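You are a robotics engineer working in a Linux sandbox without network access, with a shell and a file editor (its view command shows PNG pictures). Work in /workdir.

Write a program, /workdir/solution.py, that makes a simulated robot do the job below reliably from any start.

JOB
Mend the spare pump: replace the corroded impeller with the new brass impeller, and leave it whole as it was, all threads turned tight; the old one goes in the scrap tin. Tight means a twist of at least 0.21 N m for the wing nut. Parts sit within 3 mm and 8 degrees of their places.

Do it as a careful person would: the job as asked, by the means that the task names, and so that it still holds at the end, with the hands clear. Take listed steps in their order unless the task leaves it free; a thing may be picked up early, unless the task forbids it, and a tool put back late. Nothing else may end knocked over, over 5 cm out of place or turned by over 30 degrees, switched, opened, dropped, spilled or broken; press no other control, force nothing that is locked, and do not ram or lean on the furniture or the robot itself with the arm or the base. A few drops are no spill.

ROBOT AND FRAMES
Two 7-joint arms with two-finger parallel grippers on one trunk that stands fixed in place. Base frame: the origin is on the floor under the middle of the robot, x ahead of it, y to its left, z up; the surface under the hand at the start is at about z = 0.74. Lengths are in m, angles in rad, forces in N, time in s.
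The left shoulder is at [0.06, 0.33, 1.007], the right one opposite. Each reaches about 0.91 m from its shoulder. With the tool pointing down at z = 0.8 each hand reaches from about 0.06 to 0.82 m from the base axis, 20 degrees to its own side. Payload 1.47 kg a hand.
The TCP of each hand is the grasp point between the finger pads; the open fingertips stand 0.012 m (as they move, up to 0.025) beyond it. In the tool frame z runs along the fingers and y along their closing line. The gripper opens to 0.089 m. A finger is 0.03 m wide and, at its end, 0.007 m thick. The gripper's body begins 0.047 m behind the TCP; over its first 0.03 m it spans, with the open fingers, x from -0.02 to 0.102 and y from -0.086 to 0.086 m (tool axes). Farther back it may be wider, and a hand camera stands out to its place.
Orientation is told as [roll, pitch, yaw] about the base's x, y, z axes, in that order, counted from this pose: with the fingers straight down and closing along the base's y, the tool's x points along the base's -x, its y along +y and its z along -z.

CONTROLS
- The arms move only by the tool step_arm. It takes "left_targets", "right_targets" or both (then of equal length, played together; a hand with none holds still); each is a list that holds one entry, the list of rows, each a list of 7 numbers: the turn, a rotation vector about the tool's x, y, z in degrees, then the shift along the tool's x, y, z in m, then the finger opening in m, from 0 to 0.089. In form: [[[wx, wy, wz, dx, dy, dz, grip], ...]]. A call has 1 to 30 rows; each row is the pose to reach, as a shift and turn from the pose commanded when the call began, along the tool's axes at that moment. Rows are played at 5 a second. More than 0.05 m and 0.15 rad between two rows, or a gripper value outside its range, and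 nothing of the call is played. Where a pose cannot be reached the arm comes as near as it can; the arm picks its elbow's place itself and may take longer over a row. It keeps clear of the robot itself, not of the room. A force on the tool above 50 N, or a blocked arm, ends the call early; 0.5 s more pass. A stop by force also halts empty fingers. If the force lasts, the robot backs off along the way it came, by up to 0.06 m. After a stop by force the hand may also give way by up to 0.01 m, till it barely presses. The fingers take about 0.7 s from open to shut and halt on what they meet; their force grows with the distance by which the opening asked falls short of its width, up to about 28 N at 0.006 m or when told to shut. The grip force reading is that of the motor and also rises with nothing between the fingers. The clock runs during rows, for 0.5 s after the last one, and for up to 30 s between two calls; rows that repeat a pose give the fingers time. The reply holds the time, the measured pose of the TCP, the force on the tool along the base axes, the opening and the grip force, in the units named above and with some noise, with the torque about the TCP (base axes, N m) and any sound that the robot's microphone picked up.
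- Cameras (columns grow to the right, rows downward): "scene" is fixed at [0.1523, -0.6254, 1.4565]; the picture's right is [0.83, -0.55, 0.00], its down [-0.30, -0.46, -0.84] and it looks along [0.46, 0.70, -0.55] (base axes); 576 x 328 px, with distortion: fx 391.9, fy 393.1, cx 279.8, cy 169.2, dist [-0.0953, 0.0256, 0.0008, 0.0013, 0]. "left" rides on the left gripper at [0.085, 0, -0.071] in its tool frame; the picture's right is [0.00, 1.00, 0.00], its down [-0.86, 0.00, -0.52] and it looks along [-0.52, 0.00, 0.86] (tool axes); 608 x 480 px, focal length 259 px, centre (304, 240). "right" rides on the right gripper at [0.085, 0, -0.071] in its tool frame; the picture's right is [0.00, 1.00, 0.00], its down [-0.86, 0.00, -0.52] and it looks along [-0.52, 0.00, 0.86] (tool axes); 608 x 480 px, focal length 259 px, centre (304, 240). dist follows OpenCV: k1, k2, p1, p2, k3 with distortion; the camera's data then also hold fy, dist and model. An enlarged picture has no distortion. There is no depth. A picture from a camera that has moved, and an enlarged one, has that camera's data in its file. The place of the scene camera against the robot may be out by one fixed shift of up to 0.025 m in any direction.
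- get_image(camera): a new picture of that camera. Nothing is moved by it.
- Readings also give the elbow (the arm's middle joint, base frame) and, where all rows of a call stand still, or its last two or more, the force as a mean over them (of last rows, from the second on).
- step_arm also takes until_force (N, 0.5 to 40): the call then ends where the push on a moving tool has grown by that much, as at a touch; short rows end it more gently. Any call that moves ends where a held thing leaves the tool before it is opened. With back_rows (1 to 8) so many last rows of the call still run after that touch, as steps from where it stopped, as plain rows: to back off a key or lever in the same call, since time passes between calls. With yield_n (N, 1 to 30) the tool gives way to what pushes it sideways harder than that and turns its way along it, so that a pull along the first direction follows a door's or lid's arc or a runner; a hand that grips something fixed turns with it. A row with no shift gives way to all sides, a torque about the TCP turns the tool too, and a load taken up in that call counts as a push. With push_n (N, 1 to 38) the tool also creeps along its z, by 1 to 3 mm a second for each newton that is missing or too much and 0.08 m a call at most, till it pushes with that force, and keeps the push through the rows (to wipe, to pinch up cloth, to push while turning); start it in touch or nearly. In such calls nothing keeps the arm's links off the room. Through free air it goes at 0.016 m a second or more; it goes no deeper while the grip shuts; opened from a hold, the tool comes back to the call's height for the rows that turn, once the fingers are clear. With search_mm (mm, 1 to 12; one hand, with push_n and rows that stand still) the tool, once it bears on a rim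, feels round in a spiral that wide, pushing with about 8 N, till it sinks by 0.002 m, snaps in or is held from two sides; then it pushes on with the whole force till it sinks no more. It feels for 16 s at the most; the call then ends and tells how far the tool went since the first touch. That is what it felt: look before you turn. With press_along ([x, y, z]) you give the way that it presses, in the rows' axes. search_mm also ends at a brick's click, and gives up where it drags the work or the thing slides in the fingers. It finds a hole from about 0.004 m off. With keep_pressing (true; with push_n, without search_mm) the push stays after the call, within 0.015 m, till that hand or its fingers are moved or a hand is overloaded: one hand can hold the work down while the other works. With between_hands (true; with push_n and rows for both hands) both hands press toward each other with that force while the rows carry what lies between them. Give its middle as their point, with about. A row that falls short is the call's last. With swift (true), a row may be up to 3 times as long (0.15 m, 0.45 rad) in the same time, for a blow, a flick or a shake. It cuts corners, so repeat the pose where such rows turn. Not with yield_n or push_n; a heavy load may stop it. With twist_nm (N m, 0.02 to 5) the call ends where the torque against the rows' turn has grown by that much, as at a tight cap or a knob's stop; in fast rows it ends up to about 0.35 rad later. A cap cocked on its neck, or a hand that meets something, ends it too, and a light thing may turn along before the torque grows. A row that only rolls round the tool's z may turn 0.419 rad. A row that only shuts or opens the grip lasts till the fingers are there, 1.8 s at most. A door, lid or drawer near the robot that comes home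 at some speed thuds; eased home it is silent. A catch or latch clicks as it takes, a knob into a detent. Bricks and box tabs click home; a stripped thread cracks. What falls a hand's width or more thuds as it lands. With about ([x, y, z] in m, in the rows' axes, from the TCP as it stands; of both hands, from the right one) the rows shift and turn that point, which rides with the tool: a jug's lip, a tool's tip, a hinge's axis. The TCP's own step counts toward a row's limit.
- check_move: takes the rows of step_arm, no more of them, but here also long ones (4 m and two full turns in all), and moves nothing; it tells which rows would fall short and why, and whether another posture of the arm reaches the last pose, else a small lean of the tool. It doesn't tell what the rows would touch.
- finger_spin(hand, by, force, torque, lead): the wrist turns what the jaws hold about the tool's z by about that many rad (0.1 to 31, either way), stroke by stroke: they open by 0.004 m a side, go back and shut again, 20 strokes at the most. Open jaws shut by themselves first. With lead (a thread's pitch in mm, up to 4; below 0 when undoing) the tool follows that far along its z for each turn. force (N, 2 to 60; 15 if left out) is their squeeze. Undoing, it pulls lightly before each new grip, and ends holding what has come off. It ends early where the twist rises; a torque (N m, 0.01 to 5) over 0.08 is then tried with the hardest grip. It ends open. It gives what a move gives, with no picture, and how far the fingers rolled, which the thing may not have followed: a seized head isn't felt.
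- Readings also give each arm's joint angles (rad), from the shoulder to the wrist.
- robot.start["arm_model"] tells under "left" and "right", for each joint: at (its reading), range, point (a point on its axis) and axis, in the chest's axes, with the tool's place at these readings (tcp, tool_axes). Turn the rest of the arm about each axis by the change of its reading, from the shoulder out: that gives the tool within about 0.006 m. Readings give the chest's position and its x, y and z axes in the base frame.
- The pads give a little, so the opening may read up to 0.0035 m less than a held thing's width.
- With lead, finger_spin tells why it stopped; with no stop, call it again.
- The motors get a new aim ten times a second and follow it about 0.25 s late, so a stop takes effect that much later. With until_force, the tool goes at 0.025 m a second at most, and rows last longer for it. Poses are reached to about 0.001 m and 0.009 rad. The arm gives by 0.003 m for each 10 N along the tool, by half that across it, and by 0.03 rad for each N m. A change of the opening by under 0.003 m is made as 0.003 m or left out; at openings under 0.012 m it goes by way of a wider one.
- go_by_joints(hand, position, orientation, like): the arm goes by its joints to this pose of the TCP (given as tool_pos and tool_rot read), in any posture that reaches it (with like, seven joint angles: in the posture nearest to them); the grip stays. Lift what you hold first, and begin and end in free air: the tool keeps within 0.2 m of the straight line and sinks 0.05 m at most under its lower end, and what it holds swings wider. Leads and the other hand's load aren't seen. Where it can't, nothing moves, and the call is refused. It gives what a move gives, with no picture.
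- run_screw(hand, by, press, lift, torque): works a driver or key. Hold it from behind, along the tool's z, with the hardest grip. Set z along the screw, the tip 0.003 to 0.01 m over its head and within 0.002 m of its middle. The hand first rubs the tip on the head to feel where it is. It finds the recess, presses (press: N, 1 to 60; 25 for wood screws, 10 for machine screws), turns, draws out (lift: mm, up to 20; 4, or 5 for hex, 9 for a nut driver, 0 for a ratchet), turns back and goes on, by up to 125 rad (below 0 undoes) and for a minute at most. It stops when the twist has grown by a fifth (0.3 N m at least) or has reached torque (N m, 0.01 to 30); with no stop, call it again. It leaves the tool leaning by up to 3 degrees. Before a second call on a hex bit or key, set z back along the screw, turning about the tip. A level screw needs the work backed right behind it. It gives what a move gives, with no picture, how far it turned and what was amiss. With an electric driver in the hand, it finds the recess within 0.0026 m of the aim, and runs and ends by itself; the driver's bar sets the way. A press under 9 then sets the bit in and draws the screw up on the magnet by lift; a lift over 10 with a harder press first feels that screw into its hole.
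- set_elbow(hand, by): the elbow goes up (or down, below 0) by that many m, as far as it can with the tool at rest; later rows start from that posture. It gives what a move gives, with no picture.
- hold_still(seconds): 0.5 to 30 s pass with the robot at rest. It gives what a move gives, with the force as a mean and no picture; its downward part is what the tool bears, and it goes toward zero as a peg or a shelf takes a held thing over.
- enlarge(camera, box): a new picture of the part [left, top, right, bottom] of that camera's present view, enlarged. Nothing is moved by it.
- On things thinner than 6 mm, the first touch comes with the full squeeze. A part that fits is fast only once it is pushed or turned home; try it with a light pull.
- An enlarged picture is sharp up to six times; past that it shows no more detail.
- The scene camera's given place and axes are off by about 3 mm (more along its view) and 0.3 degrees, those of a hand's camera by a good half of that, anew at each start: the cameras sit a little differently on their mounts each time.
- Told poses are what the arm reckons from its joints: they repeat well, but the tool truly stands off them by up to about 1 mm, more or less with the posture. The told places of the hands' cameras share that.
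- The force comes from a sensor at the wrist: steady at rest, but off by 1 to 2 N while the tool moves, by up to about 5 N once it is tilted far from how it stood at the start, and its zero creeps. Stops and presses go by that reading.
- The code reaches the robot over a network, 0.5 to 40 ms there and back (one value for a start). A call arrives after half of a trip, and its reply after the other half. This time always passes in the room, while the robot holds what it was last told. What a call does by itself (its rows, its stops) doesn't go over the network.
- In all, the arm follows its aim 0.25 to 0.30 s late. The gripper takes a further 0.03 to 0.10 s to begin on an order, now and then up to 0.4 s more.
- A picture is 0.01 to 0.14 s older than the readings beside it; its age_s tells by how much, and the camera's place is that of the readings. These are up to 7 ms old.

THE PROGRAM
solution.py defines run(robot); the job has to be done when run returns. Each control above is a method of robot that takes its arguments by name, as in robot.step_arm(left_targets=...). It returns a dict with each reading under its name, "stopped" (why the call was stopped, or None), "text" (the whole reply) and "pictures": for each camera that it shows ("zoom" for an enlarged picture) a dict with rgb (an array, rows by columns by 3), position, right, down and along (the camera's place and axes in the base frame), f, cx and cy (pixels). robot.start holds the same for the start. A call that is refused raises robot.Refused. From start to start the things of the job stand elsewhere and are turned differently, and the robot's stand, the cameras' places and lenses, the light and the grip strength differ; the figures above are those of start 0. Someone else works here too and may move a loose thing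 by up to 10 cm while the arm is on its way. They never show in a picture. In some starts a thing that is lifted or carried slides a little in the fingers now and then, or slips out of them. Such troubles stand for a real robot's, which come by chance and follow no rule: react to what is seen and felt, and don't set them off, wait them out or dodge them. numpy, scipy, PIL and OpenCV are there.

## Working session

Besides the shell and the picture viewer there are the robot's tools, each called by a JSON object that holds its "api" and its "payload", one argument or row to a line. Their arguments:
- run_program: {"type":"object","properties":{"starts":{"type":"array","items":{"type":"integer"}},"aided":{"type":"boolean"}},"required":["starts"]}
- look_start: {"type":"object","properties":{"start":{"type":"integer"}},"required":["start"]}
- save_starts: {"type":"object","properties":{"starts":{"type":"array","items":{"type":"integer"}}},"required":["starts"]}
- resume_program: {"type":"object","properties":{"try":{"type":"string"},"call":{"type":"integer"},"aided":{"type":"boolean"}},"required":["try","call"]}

Start 0 reads:
time: 0.0
left_tool_pos: [0.4229, 0.1861, 1.0842]
left_tool_rot: [0.0, -0.002, -0.002]
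left_force: [0.0, 0.0, 0.0]
left_moment: [0.0, 0.0, 0.0]
left_grip_width: 0.0887
left_grip_force: 0.1
left_joint angles: [1.824, -0.768, -0.97, 1.963, -0.614, 1.656, -2.192]
left_elbow: [0.1468, 0.4961, 1.238]
right_tool_pos: [0.3668, -0.1362, 1.1084]
right_tool_rot: [0.003, 0.0, 0.004]
right_force: [0.0, 0.0, 0.0]
right_moment: [0.0, 0.0, 0.0]
right_grip_width: 0.0887
right_grip_force: 0.0
right_joint angles: [0.988, -0.408, -0.328, 2.011, -0.126, 1.518, -2.454]
right_elbow: [0.035, -0.398, 1.2959]
chest position: [-0.0001, 0.0, 1.0071]
chest axes: [[1.0, 0.0, 0.0], [0.0, 1.0, 0.0], [0.0, 0.0, 1.0]]
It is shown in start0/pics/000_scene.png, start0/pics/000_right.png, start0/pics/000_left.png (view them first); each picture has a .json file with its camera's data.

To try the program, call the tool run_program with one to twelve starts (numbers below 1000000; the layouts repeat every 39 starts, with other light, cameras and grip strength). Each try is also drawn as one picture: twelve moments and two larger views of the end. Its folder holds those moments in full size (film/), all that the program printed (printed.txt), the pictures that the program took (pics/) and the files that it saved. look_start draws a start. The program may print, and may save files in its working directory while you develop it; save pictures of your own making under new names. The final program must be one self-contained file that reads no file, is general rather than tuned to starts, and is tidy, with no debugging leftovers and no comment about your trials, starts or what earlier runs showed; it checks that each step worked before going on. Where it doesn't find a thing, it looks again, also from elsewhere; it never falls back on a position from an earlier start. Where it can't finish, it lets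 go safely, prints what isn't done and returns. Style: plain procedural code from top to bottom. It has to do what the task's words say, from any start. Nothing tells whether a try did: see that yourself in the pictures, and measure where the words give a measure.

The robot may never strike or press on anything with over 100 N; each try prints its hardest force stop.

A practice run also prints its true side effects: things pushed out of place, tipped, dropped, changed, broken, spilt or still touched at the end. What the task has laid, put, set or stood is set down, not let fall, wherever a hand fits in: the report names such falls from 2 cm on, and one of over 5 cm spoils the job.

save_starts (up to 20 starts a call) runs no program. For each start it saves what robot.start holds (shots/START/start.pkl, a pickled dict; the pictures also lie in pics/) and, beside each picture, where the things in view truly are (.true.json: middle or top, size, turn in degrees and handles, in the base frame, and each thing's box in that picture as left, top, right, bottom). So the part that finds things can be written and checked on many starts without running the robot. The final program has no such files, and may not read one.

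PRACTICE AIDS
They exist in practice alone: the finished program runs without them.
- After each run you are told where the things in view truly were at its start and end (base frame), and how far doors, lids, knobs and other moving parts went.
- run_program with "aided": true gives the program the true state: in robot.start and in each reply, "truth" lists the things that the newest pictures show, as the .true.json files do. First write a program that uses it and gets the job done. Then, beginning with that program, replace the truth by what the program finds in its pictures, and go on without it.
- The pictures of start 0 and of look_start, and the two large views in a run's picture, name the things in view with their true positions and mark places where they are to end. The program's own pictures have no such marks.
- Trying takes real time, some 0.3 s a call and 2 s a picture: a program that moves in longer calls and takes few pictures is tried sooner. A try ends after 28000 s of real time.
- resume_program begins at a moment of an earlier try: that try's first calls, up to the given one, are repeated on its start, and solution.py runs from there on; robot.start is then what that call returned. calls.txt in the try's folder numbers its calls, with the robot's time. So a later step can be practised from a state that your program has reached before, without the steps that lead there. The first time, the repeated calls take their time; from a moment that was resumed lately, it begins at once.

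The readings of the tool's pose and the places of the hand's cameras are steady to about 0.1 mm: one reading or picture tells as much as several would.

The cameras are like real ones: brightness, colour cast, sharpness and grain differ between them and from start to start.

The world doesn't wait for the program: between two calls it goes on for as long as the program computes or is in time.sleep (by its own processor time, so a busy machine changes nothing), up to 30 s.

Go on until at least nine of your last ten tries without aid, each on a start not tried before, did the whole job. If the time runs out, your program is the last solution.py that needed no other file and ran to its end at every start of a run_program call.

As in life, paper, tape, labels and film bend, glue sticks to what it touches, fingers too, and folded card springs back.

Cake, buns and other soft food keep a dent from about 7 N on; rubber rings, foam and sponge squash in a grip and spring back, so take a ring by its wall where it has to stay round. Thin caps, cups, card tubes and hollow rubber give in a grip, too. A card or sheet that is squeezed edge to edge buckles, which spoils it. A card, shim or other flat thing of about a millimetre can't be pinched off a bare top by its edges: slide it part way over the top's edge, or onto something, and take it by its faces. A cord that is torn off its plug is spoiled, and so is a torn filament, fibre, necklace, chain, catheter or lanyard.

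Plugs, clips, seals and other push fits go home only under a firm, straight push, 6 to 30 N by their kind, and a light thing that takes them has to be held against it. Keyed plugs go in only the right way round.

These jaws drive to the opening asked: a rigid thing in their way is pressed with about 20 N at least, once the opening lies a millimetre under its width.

```bash
cd /workdir; ls -laR . | head -50; cat start0/pics/*.json; nproc; python3 -c "import cv2, scipy, numpy; print(cv2.__version__, scipy.__version__, numpy.__version__)"
```

```text
.:
total 16
drwxr-xr-x  4 agent agent 4096 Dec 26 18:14 .
drwxr-xr-x 22 root  root  4096 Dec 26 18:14 ..
drwxr-xr-x  2 agent agent 4096 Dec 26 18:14 pics
drwxr-xr-x  3 agent agent 4096 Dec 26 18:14 start0

./pics:
total 8
drwxr-xr-x 2 agent agent 4096 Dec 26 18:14 .
drwxr-xr-x 4 agent agent 4096 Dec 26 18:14 ..

./start0:
total 12
drwxr-xr-x 3 agent agent 4096 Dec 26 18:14 .
drwxr-xr-x 4 agent agent 4096 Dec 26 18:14 ..
drwxr-xr-x 2 agent agent 4096 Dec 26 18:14 pics

./start0/pics:
total 1056
drwxr-xr-x 2 agent agent   4096 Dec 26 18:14 .
drwxr-xr-x 3 agent agent   4096 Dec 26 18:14 ..
-rw-r--r-- 1 agent agent    197 Jan  1  1970 000_left.json
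-rw-r--r-- 1 agent agent 436858 Jan  1  1970 000_left.png
-rw-r--r-- 1 agent agent    196 Jan  1  1970 000_right.json
-rw-r--r-- 1 agent agent 346562 Jan  1  1970 000_right.png
-rw-r--r-- 1 agent agent    275 Jan  1  1970 000_scene.json
-rw-r--r-- 1 agent agent 270807 Jan  1  1970 000_scene.png
{"position": [0.3382, 0.1862, 1.1547], "right": [0.0025, 1.0, -0.0002], "down": [0.8544, -0.0021, 0.5196], "along": [0.5196, -0.0014, -0.8544], "f": 258.8, "cx": 304.0, "cy": 240.0, "age_s": 0.048}{"position": [0.2812, -0.1362, 1.1791], "right": [-0.0026, 1.0, 0.0032], "down": [0.8551, 0.0006, 0.5184], "along": [0.5184, 0.0041, -0.8551], "f": 258.8, "cx": 304.0, "cy": 240.0, "age_s": 0.027}{"position": [0.1523, -0.6254, 1.4565], "right": [0.8332, -0.5529, 0.0], "down": [-0.3038, -0.4578, -0.8355], "along": [0.462, 0.6962, -0.5494], "f": 391.9, "cx": 279.8, "cy": 169.2, "fy": 393.1, "dist": [-0.0953, 0.0256, 0.0008, 0.0013, 0], "model": "radial", "age_s": 0.05}2
4.12.0 1.16.1 2.3.5
```

View /workdir/start0/pics/000_scene.png

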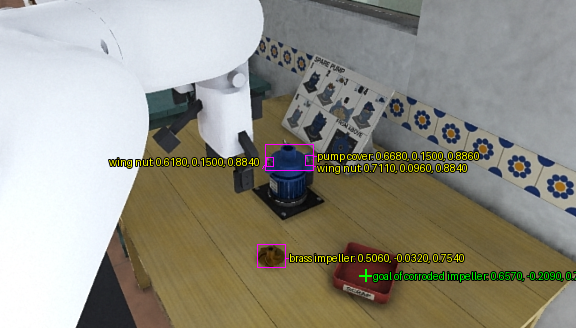

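View /workdir/start0/pics/000_right.png

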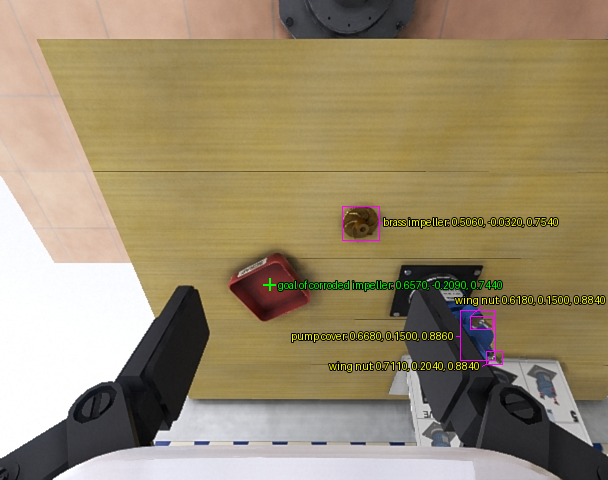

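View /workdir/start0/pics/000_left.png

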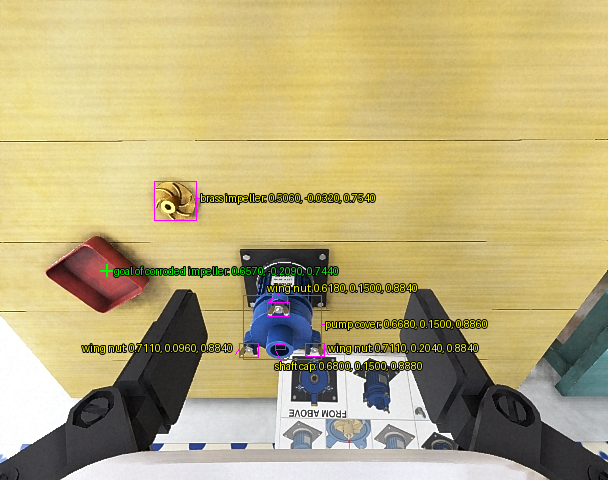

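{"api": "save_starts", "payload": {
  "starts": [0,1,2,3,4,5,6,7,8,9,10,11,12,13,14,15,16,17,18,19]
}}

```text
shots/0: start.pkl, pics/000_scene.true.json, pics/000_right.true.json, pics/000_left.true.json
shots/1: start.pkl, pics/000_scene.true.json, pics/000_right.true.json, pics/000_left.true.json
shots/2: start.pkl, pics/000_scene.true.json, pics/000_right.true.json, pics/000_left.true.json
shots/3: start.pkl, pics/000_scene.true.json, pics/000_right.true.json, pics/000_left.true.json
shots/4: start.pkl, pics/000_scene.true.json, pics/000_right.true.json, pics/000_left.true.json
shots/5: start.pkl, pics/000_scene.true.json, pics/000_right.true.json, pics/000_left.true.json
shots/6: start.pkl, pics/000_scene.true.json, pics/000_right.true.json, pics/000_left.true.json
shots/7: start.pkl, pics/000_scene.true.json, pics/000_right.true.json, pics/000_left.true.json
shots/8: start.pkl, pics/000_scene.true.json, pics/000_right.true.json, pics/000_left.true.json
shots/9: start.pkl, pics/000_scene.true.json, pics/000_right.true.json, pics/000_left.true.json
shots/10: start.pkl, pics/000_scene.true.json, pics/000_right.true.json, pics/000_left.true.json
shots/11: start.pkl, pics/000_scene.true.json, pics/000_right.true.json, pics/000_left.true.json
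shots/12: start.pkl, pics/000_scene.true.json, pics/000_right.true.json, pics/000_left.true.json
shots/13: start.pkl, pics/000_scene.true.json, pics/000_right.true.json, pics/000_left.true.json
shots/14: start.pkl, pics/000_scene.true.json, pics/000_right.true.json, pics/000_left.true.json
shots/15: start.pkl, pics/000_scene.true.json, pics/000_right.true.json, pics/000_left.true.json
shots/16: start.pkl, pics/000_scene.true.json, pics/000_right.true.json, pics/000_left.true.json
shots/17: start.pkl, pics/000_scene.true.json, pics/000_right.true.json, pics/000_left.true.json
shots/18: start.pkl, pics/000_scene.true.json, pics/000_right.true.json, pics/000_left.true.json
shots/19: start.pkl, pics/000_scene.true.json, pics/000_right.true.json, pics/000_left.true.json
```

{"api": "save_starts", "payload": {
  "starts": [20,21,22,23,24,25,26,27,28,29,30,31,32,33,34,35,36,37,38]
}}

```text
shots/20: start.pkl, pics/000_scene.true.json, pics/000_right.true.json, pics/000_left.true.json
shots/21: start.pkl, pics/000_scene.true.json, pics/000_right.true.json, pics/000_left.true.json
shots/22: start.pkl, pics/000_scene.true.json, pics/000_right.true.json, pics/000_left.true.json
shots/23: start.pkl, pics/000_scene.true.json, pics/000_right.true.json, pics/000_left.true.json
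shots/24: start.pkl, pics/000_scene.true.json, pics/000_right.true.json, pics/000_left.true.json
shots/25: start.pkl, pics/000_scene.true.json, pics/000_right.true.json, pics/000_left.true.json
shots/26: start.pkl, pics/000_scene.true.json, pics/000_right.true.json, pics/000_left.true.json
shots/27: start.pkl, pics/000_scene.true.json, pics/000_right.true.json, pics/000_left.true.json
shots/28: start.pkl, pics/000_scene.true.json, pics/000_right.true.json, pics/000_left.true.json
shots/29: start.pkl, pics/000_scene.true.json, pics/000_right.true.json, pics/000_left.true.json
shots/30: start.pkl, pics/000_scene.true.json, pics/000_right.true.json, pics/000_left.true.json
shots/31: start.pkl, pics/000_scene.true.json, pics/000_right.true.json, pics/000_left.true.json
shots/32: start.pkl, pics/000_scene.true.json, pics/000_right.true.json, pics/000_left.true.json
shots/33: start.pkl, pics/000_scene.true.json, pics/000_right.true.json, pics/000_left.true.json
shots/34: start.pkl, pics/000_scene.true.json, pics/000_right.true.json, pics/000_left.true.json
shots/35: start.pkl, pics/000_scene.true.json, pics/000_right.true.json, pics/000_left.true.json
shots/36: start.pkl, pics/000_scene.true.json, pics/000_right.true.json, pics/000_left.true.json
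shots/37: start.pkl, pics/000_scene.true.json, pics/000_right.true.json, pics/000_left.true.json
shots/38: start.pkl, pics/000_scene.true.json, pics/000_right.true.json, pics/000_left.true.json
```

```bash
cd /workdir; ls shots/0 shots/0/pics; for f in shots/0/pics/*.true.json; do echo $f; cat $f; echo; done; python3 -c "
import pickle
d=pickle.load(open('shots/0/start.pkl','rb'))
for k,v in d.items():
    if k=='pictures':
        for c,p in v.items(): print(c,{a:(b if a!='rgb' else b.shape) for a,b in p.items()})
    else: print(k,':',v)
"
```

```text
shots/0:
pics
start.pkl

shots/0/pics:
000_left.json
000_left.png
000_left.true.json
000_right.json
000_right.png
000_right.true.json
000_scene.json
000_scene.png
000_scene.true.json
shots/0/pics/000_left.true.json
{"time_s": 0.0, "things": [{"name": "brass impeller", "centre": [0.506, -0.032, 0.754], "size": [0.068, 0.068, 0.028], "yaw": 52.0, "tilt": 0, "foot_top_z": [0.74, 0.768], "box": [154, 181, 196, 220]}, {"name": "pump cover", "centre": [0.668, 0.15, 0.886], "size": [0.132, 0.124, 0.04], "yaw": -90.0, "tilt": 0, "foot_top_z": [0.866, 0.906], "box": [243, 295, 321, 359]}, {"name": "shaft cap", "centre": [0.68, 0.15, 0.888], "size": [0.018, 0.018, 0.016], "yaw": -90.0, "tilt": 0, "foot_top_z": [0.88, 0.896], "box": [275, 344, 285, 349]}, {"name": "wing nut", "centre": [0.618, 0.15, 0.884], "size": [0.031, 0.015, 0.019], "yaw": -90.0, "tilt": 0, "foot_top_z": [0.874, 0.893], "box": [267, 302, 289, 316]}, {"name": "wing nut", "centre": [0.711, 0.096, 0.884], "size": [0.031, 0.015, 0.019], "yaw": -90.0, "tilt": 0, "foot_top_z": [0.874, 0.893], "box": [239, 343, 258, 357]}, {"name": "wing nut", "centre": [0.711, 0.204, 0.884], "size": [0.031, 0.015, 0.019], "yaw": -90.0, "tilt": 0, "foot_top_z": [0.874, 0.893], "box":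 [305, 343, 324, 356]}, {"name": "scrap tin", "top": [0.657, -0.209, 0.744], "size": [0.124, 0.124], "yaw": -59.0}]}
shots/0/pics/000_right.true.json
{"time_s": 0.0, "things": [{"name": "brass impeller", "centre": [0.506, -0.032, 0.754], "size": [0.068, 0.068, 0.028], "yaw": 52.0, "tilt": 0, "foot_top_z": [0.74, 0.768], "box": [342, 206, 379, 240]}, {"name": "pump cover", "centre": [0.668, 0.15, 0.886], "size": [0.132, 0.124, 0.04], "yaw": -90.0, "tilt": 0, "foot_top_z": [0.866, 0.906], "box": [460, 310, 495, 360]}, {"name": "shaft cap", "centre": [0.68, 0.15, 0.888], "size": [0.018, 0.018, 0.016], "yaw": -90.0, "tilt": 0, "foot_top_z": [0.88, 0.896]}, {"name": "wing nut", "centre": [0.618, 0.15, 0.884], "size": [0.031, 0.015, 0.019], "yaw": -90.0, "tilt": 0, "foot_top_z": [0.874, 0.893], "box": [470, 316, 492, 329]}, {"name": "wing nut", "centre": [0.711, 0.096, 0.884], "size": [0.031, 0.015, 0.019], "yaw": -90.0, "tilt": 0, "foot_top_z": [0.874, 0.893]}, {"name": "wing nut", "centre": [0.711, 0.204, 0.884], "size": [0.031, 0.015, 0.019], "yaw": -90.0, "tilt": 0, "foot_top_z": [0.874, 0.893], "box": [486, 351, 502, 364]}, {"name": "scrap tin", "top": [0.657, -0.209, 0.744], "size": [0.124, 0.124], "yaw": -59.0}]}
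shots/0/pics/000_scene.true.json
{"time_s": 0.0, "things": [{"name": "brass impeller", "centre": [0.506, -0.032, 0.754], "size": [0.068, 0.068, 0.028], "yaw": 52.0, "tilt": 0, "foot_top_z": [0.74, 0.768], "box": [257, 244, 285, 267]}, {"name": "pump cover", "centre": [0.668, 0.15, 0.886], "size": [0.132, 0.124, 0.04], "yaw": -90.0, "tilt": 0, "foot_top_z": [0.866, 0.906], "box": [265, 144, 313, 170]}, {"name": "shaft cap", "centre": [0.68, 0.15, 0.888], "size": [0.018, 0.018, 0.016], "yaw": -90.0, "tilt": 0, "foot_top_z": [0.88, 0.896]}, {"name": "wing nut", "centre": [0.618, 0.15, 0.884], "size": [0.031, 0.015, 0.019], "yaw": -90.0, "tilt": 0, "foot_top_z": [0.874, 0.893], "box": [266, 157, 273, 166]}, {"name": "wing nut", "centre": [0.711, 0.096, 0.884], "size": [0.031, 0.015, 0.019], "yaw": -90.0, "tilt": 0, "foot_top_z": [0.874, 0.893], "box": [305, 155, 313, 165]}, {"name": "wing nut", "centre": [0.711, 0.204, 0.884], "size": [0.031, 0.015, 0.019], "yaw": -90.0, "tilt": 0, "foot_top_z": [0.874, 0.893]}, {"name": "scrap tin", "top": [0.657, -0.209, 0.744], "size": [0.124, 0.124], "yaw": -59.0}]}
stopped : None
text : time: 0.0
left_tool_pos: [0.4229, 0.1861, 1.0842]
left_tool_rot: [0.0, -0.002, -0.002]
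left_force: [0.0, 0.0, 0.0]
left_moment: [0.0, 0.0, 0.0]
left_grip_width: 0.0887
left_grip_force: 0.1
left_joint angles: [1.824, -0.768, -0.97, 1.963, -0.614, 1.656, -2.192]
left_elbow: [0.1468, 0.4961, 1.238]
right_tool_pos: [0.3668, -0.1362, 1.1084]
right_tool_rot: [0.003, 0.0, 0.004]
right_force: [0.0, 0.0, 0.0]
right_moment: [0.0, 0.0, 0.0]
right_grip_width: 0.0887
right_grip_force: 0.0
right_joint angles: [0.988, -0.408, -0.328, 2.011, -0.126, 1.518, -2.454]
right_elbow: [0.035, -0.398, 1.2959]
chest position: [-0.0001, 0.0, 1.0071]
chest axes: [[1.0, 0.0, 0.0], [0.0, 1.0, 0.0], [0.0, 0.0, 1.0]]
time : 0.0
left_tool_pos : [0.4229, 0.1861, 1.0842]
left_tool_rot : [0.0, -0.002, -0.002]
left_force : [0.0, 0.0, 0.0]
left_moment : [0.0, 0.0, 0.0]
left_grip_width : 0.0887
left_grip_force : 0.1
left_joint angles : [1.824, -0.768, -0.97, 1.963, -0.614, 1.656, -2.192]
left_elbow : [0.1468, 0.4961, 1.238]
right_tool_pos : [0.3668, -0.1362, 1.1084]
right_tool_rot : [0.003, 0.0, 0.004]
right_force : [0.0, 0.0, 0.0]
right_moment : [0.0, 0.0, 0.0]
right_grip_width : 0.0887
right_grip_force : 0.0
right_joint angles : [0.988, -0.408, -0.328, 2.011, -0.126, 1.518, -2.454]
right_elbow : [0.035, -0.398, 1.2959]
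chest position : [-0.0001, 0.0, 1.0071]
chest axes : [[1.0, 0.0, 0.0], [0.0, 1.0, 0.0], [0.0, 0.0, 1.0]]
scene {'position': array([ 0.1523, -0.6254,  1.4565]), 'right': array([ 0.8332, -0.5529,  0.    ]), 'down': array([-0.3038, -0.4578, -0.8355]), 'along': array([ 0.462 ,  0.6962, -0.5494]), 'f': 391.9, 'cx': 279.8, 'cy': 169.2, 'fy': 393.1, 'dist': array([-0.0953,  0.0256,  0.0008,  0.0013,  0.    ]), 'model': 'radial', 'age_s': 0.05, 'rgb': (328, 576, 3)}
right {'position': array([ 0.2812, -0.1362,  1.1791]), 'right': array([-0.0026,  1.    ,  0.0032]), 'down': array([8.551e-01, 6.000e-04, 5.184e-01]), 'along': array([ 0.5184,  0.0041, -0.8551]), 'f': 258.8, 'cx': 304.0, 'cy': 240.0, 'age_s': 0.027, 'rgb': (480, 608, 3)}
left {'position': array([0.3382, 0.1862, 1.1547]), 'right': array([ 2.5e-03,  1.0e+00, -2.0e-04]), 'down': array([ 0.8544, -0.0021,  0.5196]), 'along': array([ 0.5196, -0.0014, -0.8544]), 'f': 258.8, 'cx': 304.0, 'cy': 240.0, 'age_s': 0.048, 'rgb': (480, 608, 3)}
arm_model : {'left': {'at': [1.82317, -0.7676, -0.9711, 1.96402, -0.61383, 1.65667, -2.19144], 'range': [[-3.05433, 3.05433], [-2.02458, 2.05949], [-3.05433, 3.05433], [-0.05236, 3.15905], [-3.05433, 3.05433], [-1.65806, 3.10669], [-3.05433, 3.05433]], 'point': [[0.06, 0.33, 0.0], [0.06, 0.33, 0.0], [0.1108, 0.527, 0.2108], [0.1474, 0.4955, 0.2314], [0.3786, 0.248, 0.3241], [0.3786, 0.248, 0.3241], [0.4228, 0.1861, 0.2272]], 'axis': [[0.0, 0.0, -1.0], [0.9683, -0.2497, 0.0], [-0.1734, -0.6724, -0.7196], [0.6949, 0.4342, -0.5732], [-0.5782, 0.8113, -0.0863], [0.8143, 0.5804, 0.0008], [-0.0009, 0.0, 1.0]], 'slides': [False, False, False, False, False, False, False], 'tcp': [0.423, 0.1861, 0.0774], 'tool_axes': [[-1.0, 0.0014, -0.0009], [0.0014, 1.0, 0.0], [0.0009, 0.0, -1.0]]}, 'right': {'at':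 [0.98855, -0.40806, -0.32882, 2.01044, -0.12601, 1.51809, -2.45358], 'range': [[-3.05433, 3.05433], [-2.02458, 2.05949], [-3.05433, 3.05433], [-0.05236, 3.15905], [-3.05433, 3.05433], [-1.65806, 3.10669], [-3.05433, 3.05433]], 'point': [[0.06, -0.33, 0.0], [0.06, -0.33, 0.0], [-0.004, -0.4271, 0.2689], [0.0353, -0.3984, 0.2887], [0.3081, -0.1854, 0.3481], [0.3081, -0.1854, 0.3481], [0.3666, -0.1366, 0.2512]], 'axis': [[0.0, 0.0, 1.0], [-0.8352, 0.55, 0.0], [-0.2183, -0.3315, 0.9179], [-0.6275, 0.768, 0.1281], [0.7692, 0.637, -0.0507], [-0.6377, 0.7703, 0.0027], [-0.0002, 0.0033, -1.0]], 'slides': [False, False, False, False, False, False, False], 'tcp': [0.3666, -0.1361, 0.1014], 'tool_axes': [[-1.0, -0.0035, 0.0002], [-0.0035, 1.0, 0.0033], [-0.0002, 0.0033, -1.0]]}}
```

```bash
cd /workdir; mkdir -p dev; cat > dev/tab.py <<'E'
import json,pickle,glob,numpy as np,cv2
for s in range(39):
    th={}
    for c in ['scene','left','right']:
        for t in json.load(open(f'shots/{s}/pics/000_{c}.true.json'))['things']:
            p=t.get('centre',t.get('top'))
            th[(t['name'],tuple(p))]=t
    d=pickle.load(open(f'shots/{s}/start.pkl','rb'))
    print(s,'L',d['left_tool_pos'],'R',d['right_tool_pos'],'chest',d['chest position'],'cam',d['pictures']['scene']['position'])
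    for (n,p),t in sorted(th.items()):
        print('    ',n,p,t['size'],t['yaw'])
E
python3 dev/tab.py | head -150
python3 - <<'E'
import cv2,numpy as np
for k,rng in enumerate([range(0,12),range(12,24),range(24,39)]):
    ims=[cv2.imread(f'/workdir/shots/{s}/pics/000_scene.png') for s in rng]
    ims=[cv2.resize(i,(576,328)) for i in ims]
    rows=[np.hstack(ims[i:i+3]) for i in range(0,len(ims),3)]
    cv2.imwrite(f'/workdir/dev/scene{k}.png',np.vstack(rows))
E
```

```text
0 L [0.4229, 0.1861, 1.0842] R [0.3668, -0.1362, 1.1084] chest [-0.0001, 0.0, 1.0071] cam [ 0.1523 -0.6254  1.4565]
     brass impeller (0.506, -0.032, 0.754) [0.068, 0.068, 0.028] 52.0
     pump cover (0.668, 0.15, 0.886) [0.132, 0.124, 0.04] -90.0
     scrap tin (0.657, -0.209, 0.744) [0.124, 0.124] -59.0
     shaft cap (0.68, 0.15, 0.888) [0.018, 0.018, 0.016] -90.0
     wing nut (0.618, 0.15, 0.884) [0.031, 0.015, 0.019] -90.0
     wing nut (0.711, 0.096, 0.884) [0.031, 0.015, 0.019] -90.0
     wing nut (0.711, 0.204, 0.884) [0.031, 0.015, 0.019] -90.0
1 L [0.3323, 0.2074, 1.1841] R [0.3806, -0.0931, 1.1754] chest [0.0003, -0.0, 1.0069] cam [0.2749 0.1397 1.8586]
     brass impeller (0.715, -0.031, 0.754) [0.068, 0.068, 0.028] -37.0
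     pump cover (0.668, 0.15, 0.886) [0.132, 0.124, 0.04] -90.0
     scrap tin (0.591, -0.211, 0.744) [0.124, 0.124] -65.0
     shaft cap (0.68, 0.15, 0.888) [0.018, 0.018, 0.016] -90.0
     wing nut (0.618, 0.15, 0.884) [0.031, 0.015, 0.019] -90.0
     wing nut (0.711, 0.096, 0.884) [0.031, 0.015, 0.019] -90.0
     wing nut (0.711, 0.204, 0.884) [0.031, 0.015, 0.019] -90.0
2 L [0.3823, 0.3729, 1.1159] R [0.3896, -0.0426, 1.1888] chest [0.0001, -0.0001, 1.007] cam [0.1133 0.9692 1.574 ]
     brass impeller (0.473, 0.235, 0.754) [0.068, 0.068, 0.028] 75.0
     pump cover (0.618, 0.2, 0.886) [0.132, 0.124, 0.04] -90.0
     scrap tin (0.431, 0.055, 0.744) [0.124, 0.124] -71.0
     wing nut (0.568, 0.2, 0.884) [0.031, 0.015, 0.019] -90.0
     wing nut (0.661, 0.146, 0.884) [0.031, 0.015, 0.019] -90.0
     wing nut (0.661, 0.254, 0.884) [0.031, 0.015, 0.019] -90.0
3 L [0.3788, 0.2664, 1.1231] R [0.3778, -0.1021, 1.165] chest [0.0, -0.0001, 1.007] cam [ 0.3062 -0.4962  1.4234]
     brass impeller (0.496, 0.139, 0.754) [0.068, 0.068, 0.028] -99.0
     pump cover (0.618, 0.15, 0.886) [0.132, 0.124, 0.04] -90.0
     scrap tin (0.595, -0.03, 0.744) [0.124, 0.124] -12.0
     shaft cap (0.63, 0.15, 0.888) [0.018, 0.018, 0.016] -90.0
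     wing nut (0.568, 0.15, 0.884) [0.031, 0.015, 0.019] -90.0
     wing nut (0.661, 0.096, 0.884) [0.031, 0.015, 0.019] -90.0
     wing nut (0.661, 0.204, 0.884) [0.031, 0.015, 0.019] -90.0
4 L [0.4163, 0.2033, 1.0866] R [0.3618, -0.1497, 1.152] chest [-0.0001, -0.0001, 1.0068] cam [ 0.4782 -0.7462  1.8652]
     brass impeller (0.638, -0.045, 0.754) [0.068, 0.068, 0.028] 29.0
     pump cover (0.668, 0.15, 0.886) [0.132, 0.124, 0.04] -90.0
     scrap tin (0.606, -0.191, 0.744) [0.124, 0.124] -107.0
     shaft cap (0.68, 0.15, 0.888) [0.018, 0.018, 0.016] -90.0
     wing nut (0.618, 0.15, 0.884) [0.031, 0.015, 0.019] -90.0
     wing nut (0.711, 0.096, 0.884) [0.031, 0.015, 0.019] -90.0
     wing nut (0.711, 0.204, 0.884) [0.031, 0.015, 0.019] -90.0
5 L [0.3497, 0.1762, 1.1704] R [0.3565, -0.1622, 1.1606] chest [0.0, 0.0001, 1.0071] cam [0.2923 1.2735 1.6915]
     brass impeller (0.72, -0.092, 0.754) [0.068, 0.068, 0.028] -161.0
     pump cover (0.618, 0.1, 0.886) [0.132, 0.124, 0.04] -90.0
     scrap tin (0.57, -0.237, 0.744) [0.124, 0.124] -113.0
     shaft cap (0.63, 0.1, 0.888) [0.018, 0.018, 0.016] -90.0
     wing nut (0.568, 0.1, 0.884) [0.031, 0.015, 0.019] -90.0
     wing nut (0.661, 0.046, 0.884) [0.031, 0.015, 0.019] -90.0
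     wing nut (0.661, 0.154, 0.884) [0.031, 0.015, 0.019] -90.0
6 L [0.354, 0.1676, 1.1137] R [0.3669, -0.138, 1.1293] chest [-0.0, -0.0001, 1.007] cam [0.4925 0.8173 1.5633]
     brass impeller (0.469, 0.058, 0.754) [0.068, 0.068, 0.028] 92.0
     pump cover (0.668, 0.1, 0.886) [0.132, 0.124, 0.04] -90.0
     scrap tin (0.589, -0.103, 0.744) [0.124, 0.124] -101.0
     scrap tin (0.589, -0.103, 0.757) [0.13, 0.13, 0.035] -101.0
     wing nut (0.618, 0.1, 0.884) [0.031, 0.015, 0.019] -90.0
     wing nut (0.711, 0.046, 0.884) [0.031, 0.015, 0.019] -90.0
     wing nut (0.711, 0.154, 0.884) [0.031, 0.015, 0.019] -90.0
7 L [0.4078, 0.2187, 1.0942] R [0.3605, -0.1522, 1.138] chest [0.0001, 0.0001, 1.007] cam [ 0.0806 -0.1196  1.702 ]
     brass impeller (0.757, -0.055, 0.754) [0.068, 0.068, 0.028] 91.0
     pump cover (0.618, 0.1, 0.886) [0.132, 0.124, 0.04] -90.0
     scrap tin (0.486, -0.011, 0.744) [0.124, 0.124] 36.0
     scrap tin (0.486, -0.011, 0.757) [0.13, 0.13, 0.035] 36.0
     shaft cap (0.63, 0.1, 0.888) [0.018, 0.018, 0.016] -90.0
     wing nut (0.568, 0.1, 0.884) [0.031, 0.015, 0.019] -90.0
     wing nut (0.661, 0.046, 0.884) [0.031, 0.015, 0.019] -90.0
     wing nut (0.661, 0.154, 0.884) [0.031, 0.015, 0.019] -90.0
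8 L [0.3785, 0.2668, 1.1056] R [0.381, -0.0901, 1.1311] chest [-0.0001, 0.0, 1.007] cam [0.3111 0.7564 1.591 ]
     brass impeller (0.464, 0.236, 0.754) [0.068, 0.068, 0.028] 56.0
     pump cover (0.618, 0.2, 0.886) [0.132, 0.124, 0.04] -90.0
     scrap tin (0.617, -0.03, 0.744) [0.124, 0.124] -151.0
     shaft cap (0.63, 0.2, 0.888) [0.018, 0.018, 0.016] -90.0
     wing nut (0.568, 0.2, 0.884) [0.031, 0.015, 0.019] -90.0
     wing nut (0.661, 0.146, 0.884) [0.031, 0.015, 0.019] -90.0
     wing nut (0.661, 0.254, 0.884) [0.031, 0.015, 0.019] -90.0
9 L [0.3355, 0.2026, 1.1821] R [0.3641, -0.1462, 1.1282] chest [0.0, 0.0, 1.0069] cam [ 0.3048 -0.4031  1.6715]
     brass impeller (0.617, -0.002, 0.754) [0.068, 0.068, 0.028] -3.0
     pump cover (0.618, 0.15, 0.886) [0.132, 0.124, 0.04] -90.0
     scrap tin (0.57, -0.181, 0.744) [0.124, 0.124] -78.0
     scrap tin (0.57, -0.181, 0.757) [0.13, 0.13, 0.035] -78.0
     shaft cap (0.63, 0.15, 0.888) [0.018, 0.018, 0.016] -90.0
     wing nut (0.568, 0.15, 0.884) [0.031, 0.015, 0.019] -90.0
     wing nut (0.661, 0.096, 0.884) [0.031, 0.015, 0.019] -90.0
     wing nut (0.661, 0.204, 0.884) [0.031, 0.015, 0.019] -90.0
10 L [0.3453, 0.1845, 1.1648] R [0.3843, -0.0763, 1.1703] chest [0.0001, 0.0001, 1.0071] cam [0.3112 1.6967 1.8952]
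     brass impeller (0.601, 0.016, 0.754) [0.068, 0.068, 0.028] -139.0
     pump cover (0.618, 0.2, 0.886) [0.132, 0.124, 0.04] -90.0
     scrap tin (0.574, -0.14, 0.744) [0.124, 0.124] -122.0
     shaft cap (0.63, 0.2, 0.888) [0.018, 0.018, 0.016] -90.0
     wing nut (0.568, 0.2, 0.884) [0.031, 0.015, 0.019] -90.0
     wing nut (0.661, 0.146, 0.884) [0.031, 0.015, 0.019] -90.0
     wing nut (0.661, 0.254, 0.884) [0.031, 0.015, 0.019] -90.0
11 L [0.3318, 0.2076, 1.1579] R [0.3879, -0.0531, 1.1339] chest [-0.0001, -0.0, 1.0071] cam [ 0.3197 -0.415   1.518 ]
     brass impeller (0.566, 0.229, 0.754) [0.068, 0.068, 0.028] -136.0
     pump cover (0.668, 0.2, 0.886) [0.132, 0.124, 0.04] -90.0
     scrap tin (0.605, -0.025, 0.744) [0.124, 0.124] 172.0
     scrap tin (0.605, -0.025, 0.757) [0.13, 0.13, 0.035] 172.0
     wing nut (0.618, 0.2, 0.884) [0.031, 0.015, 0.019] -90.0
     wing nut (0.711, 0.146, 0.884) [0.031, 0.015, 0.019] -90.0
     wing nut (0.711, 0.254, 0.884) [0.031, 0.015, 0.019] -90.0
12 L [0.4502, 0.4259, 1.0962] R [0.3918, -0.015, 1.1705] chest [0.0001, -0.0001, 1.0068] cam [0.4739 1.1643 1.4295]
     brass impeller (0.598, 0.413, 0.754) [0.068, 0.068, 0.028] -134.0
     pump cover (0.618, 0.25, 0.886) [0.132, 0.124, 0.04] -90.0
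     scrap tin (0.618, -0.059, 0.744) [0.124, 0.124] -102.0
     shaft cap (0.63, 0.25, 0.888) [0.018, 0.018, 0.016] -90.0
     wing nut (0.568, 0.25, 0.884) [0.031, 0.015, 0.019] -90.0
     wing nut (0.661, 0.196, 0.884) [0.031, 0.015, 0.019] -90.0
     wing nut (0.661, 0.304, 0.884) [0.031, 0.015, 0.019] -90.0
13 L [0.3498, 0.3024, 1.117] R [0.488, -0.0936, 1.1346] chest [0.0001, -0.0, 1.0071] cam [0.1743 1.2614 1.8423]
     brass impeller (0.478, 0.095, 0.754) [0.068, 0.068, 0.028] -90.0
     pump cover (0.618, 0.25, 0.886) [0.132, 0.124, 0.04] -90.0
     scrap tin (0.761, -0.072, 0.744) [0.124, 0.124] -111.0
     shaft cap (0.63, 0.25, 0.888) [0.018, 0.018, 0.016] -90.0
     wing nut (0.568, 0.25, 0.884) [0.031, 0.015, 0.019] -90.0
     wing nut (0.661, 0.196, 0.884) [0.031, 0.015, 0.019] -90.0
     wing nut (0.661, 0.304, 0.884) [0.031, 0.015, 0.019] -90.0
14 L [0.3516, 0.6049, 1.1043] R [0.3719, -0.124, 1.1204] chest [0.0001, -0.0, 1.0069] cam [0.1446 0.8828 2.0494]
     brass impeller (0.507, -0.074, 0.754) [0.068, 0.068, 0.028] 123.0
     pump cover (0.618, 0.1, 0.886) [0.132, 0.124, 0.04] -90.0
     scrap tin (0.737, -0.251, 0.744) [0.124, 0.124] -55.0
     wing nut (0.568, 0.1, 0.884) [0.031, 0.015, 0.019] -90.0
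     wing nut (0.661, 0.046, 0.884) [0.031, 0.015, 0.019] -90.0
     wing nut (0.661, 0.154, 0.884) [0.031, 0.015, 0.019] -90.0
15 L [0.3334, 0.206, 1.1355] R [0.3817, -0.0873, 1.1619] chest [0.0001, 0.0001, 1.007] cam [ 0.5065 -0.5446  1.494 ]
     brass impeller (0.492, -0.122, 0.754) [0.068, 0.068, 0.028] 96.0
     pump cover (0.618, 0.15, 0.886) [0.132, 0.124, 0.04] -90.0
     scrap tin (0.689, -0.063, 0.744) [0.124, 0.124] -41.0
     wing nut (0.568, 0.15, 0.884) [0.031, 0.015, 0.019] -90.0
     wing nut (0.661, 0.096, 0.884) [0.031, 0.015, 0.019] -90.0
     wing nut (0.661, 0.204, 0.884) [0.031, 0.015, 0.019] -90.0
16 L [0.3381, 0.1981, 1.1621] R [0.3558, -0.162, 1.1271] chest [-0.0001, 0.0, 1.0071] cam [ 0.3474 -0.6337  1.5496]
     brass impeller (0.498, 0.083, 0.754) [0.068, 0.068, 0.028] -137.0
     pump cover (0.668, 0.1, 0.886) [0.132, 0.124, 0.04] -90.0
     scrap tin (0.689, -0.253, 0.744) [0.124, 0.124] -69.0
     wing nut (0.618, 0.1, 0.884) [0.031, 0.015, 0.019] -90.0
     wing nut (0.711, 0.046, 0.884) [0.031, 0.015, 0.019] -90.0
     wing nut (0.711, 0.154, 0.884) [0.031, 0.015, 0.019] -90.0
17 L [0.4741, 0.232, 1.0908] R [0.3778, -0.1034, 1.1214] chest [0.0001, 0.0002, 1.0071] cam [0.3155 0.7592 1.6743]
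     brass impeller (0.632, 0.003, 0.754) [0.068, 0.068, 0.028] 140.0
     pump cover (0.618, 0.15, 0.886) [0.132, 0.124, 0.04] -90.0
     scrap tin (0.606, -0.215, 0.744) [0.124, 0.124] -59.0
     shaft cap (0.63, 0.15, 0.888) [0.018, 0.018, 0.016] -90.0
     wing nut (0.568, 0.15, 0.884) [0.031, 0.015, 0.019] -90.0
     wing nut (0.661, 0.096, 0.884) [0.031, 0.015, 0.019] -90.0
     wing nut (0.661, 0.204, 0.884) [0.031, 0.015, 0.019] -90.0
18 L [0.3543, 0.1664, 1.1882] R [0.356, -0.1627, 1.1186] chest [-0.0, 0.0, 1.0069] cam [0.2727 0.9536 1.9741]
     brass impeller (0.649, 0.207, 0.754) [0.068, 0.068, 0.028] 97.0
     pump cover (0.618, 0.05, 0.886) [0.132, 0.124, 0.04] -90.0
     scrap tin (0.562, -0.191, 0.744) [0.124, 0.124] -57.0
     scrap tin (0.562, -0.191, 0.757) [0.13, 0.13, 0.035] -57.0
     shaft cap (0.63, 0.05, 0.888) [0.018, 0.018, 0.016] -90.0
     wing nut (0.568, 0.05, 0.884) [0.031, 0.015, 0.019] -90.0
     wing nut (0.661, -0.004, 0.884) [0.031, 0.015, 0.019] -90.0
```

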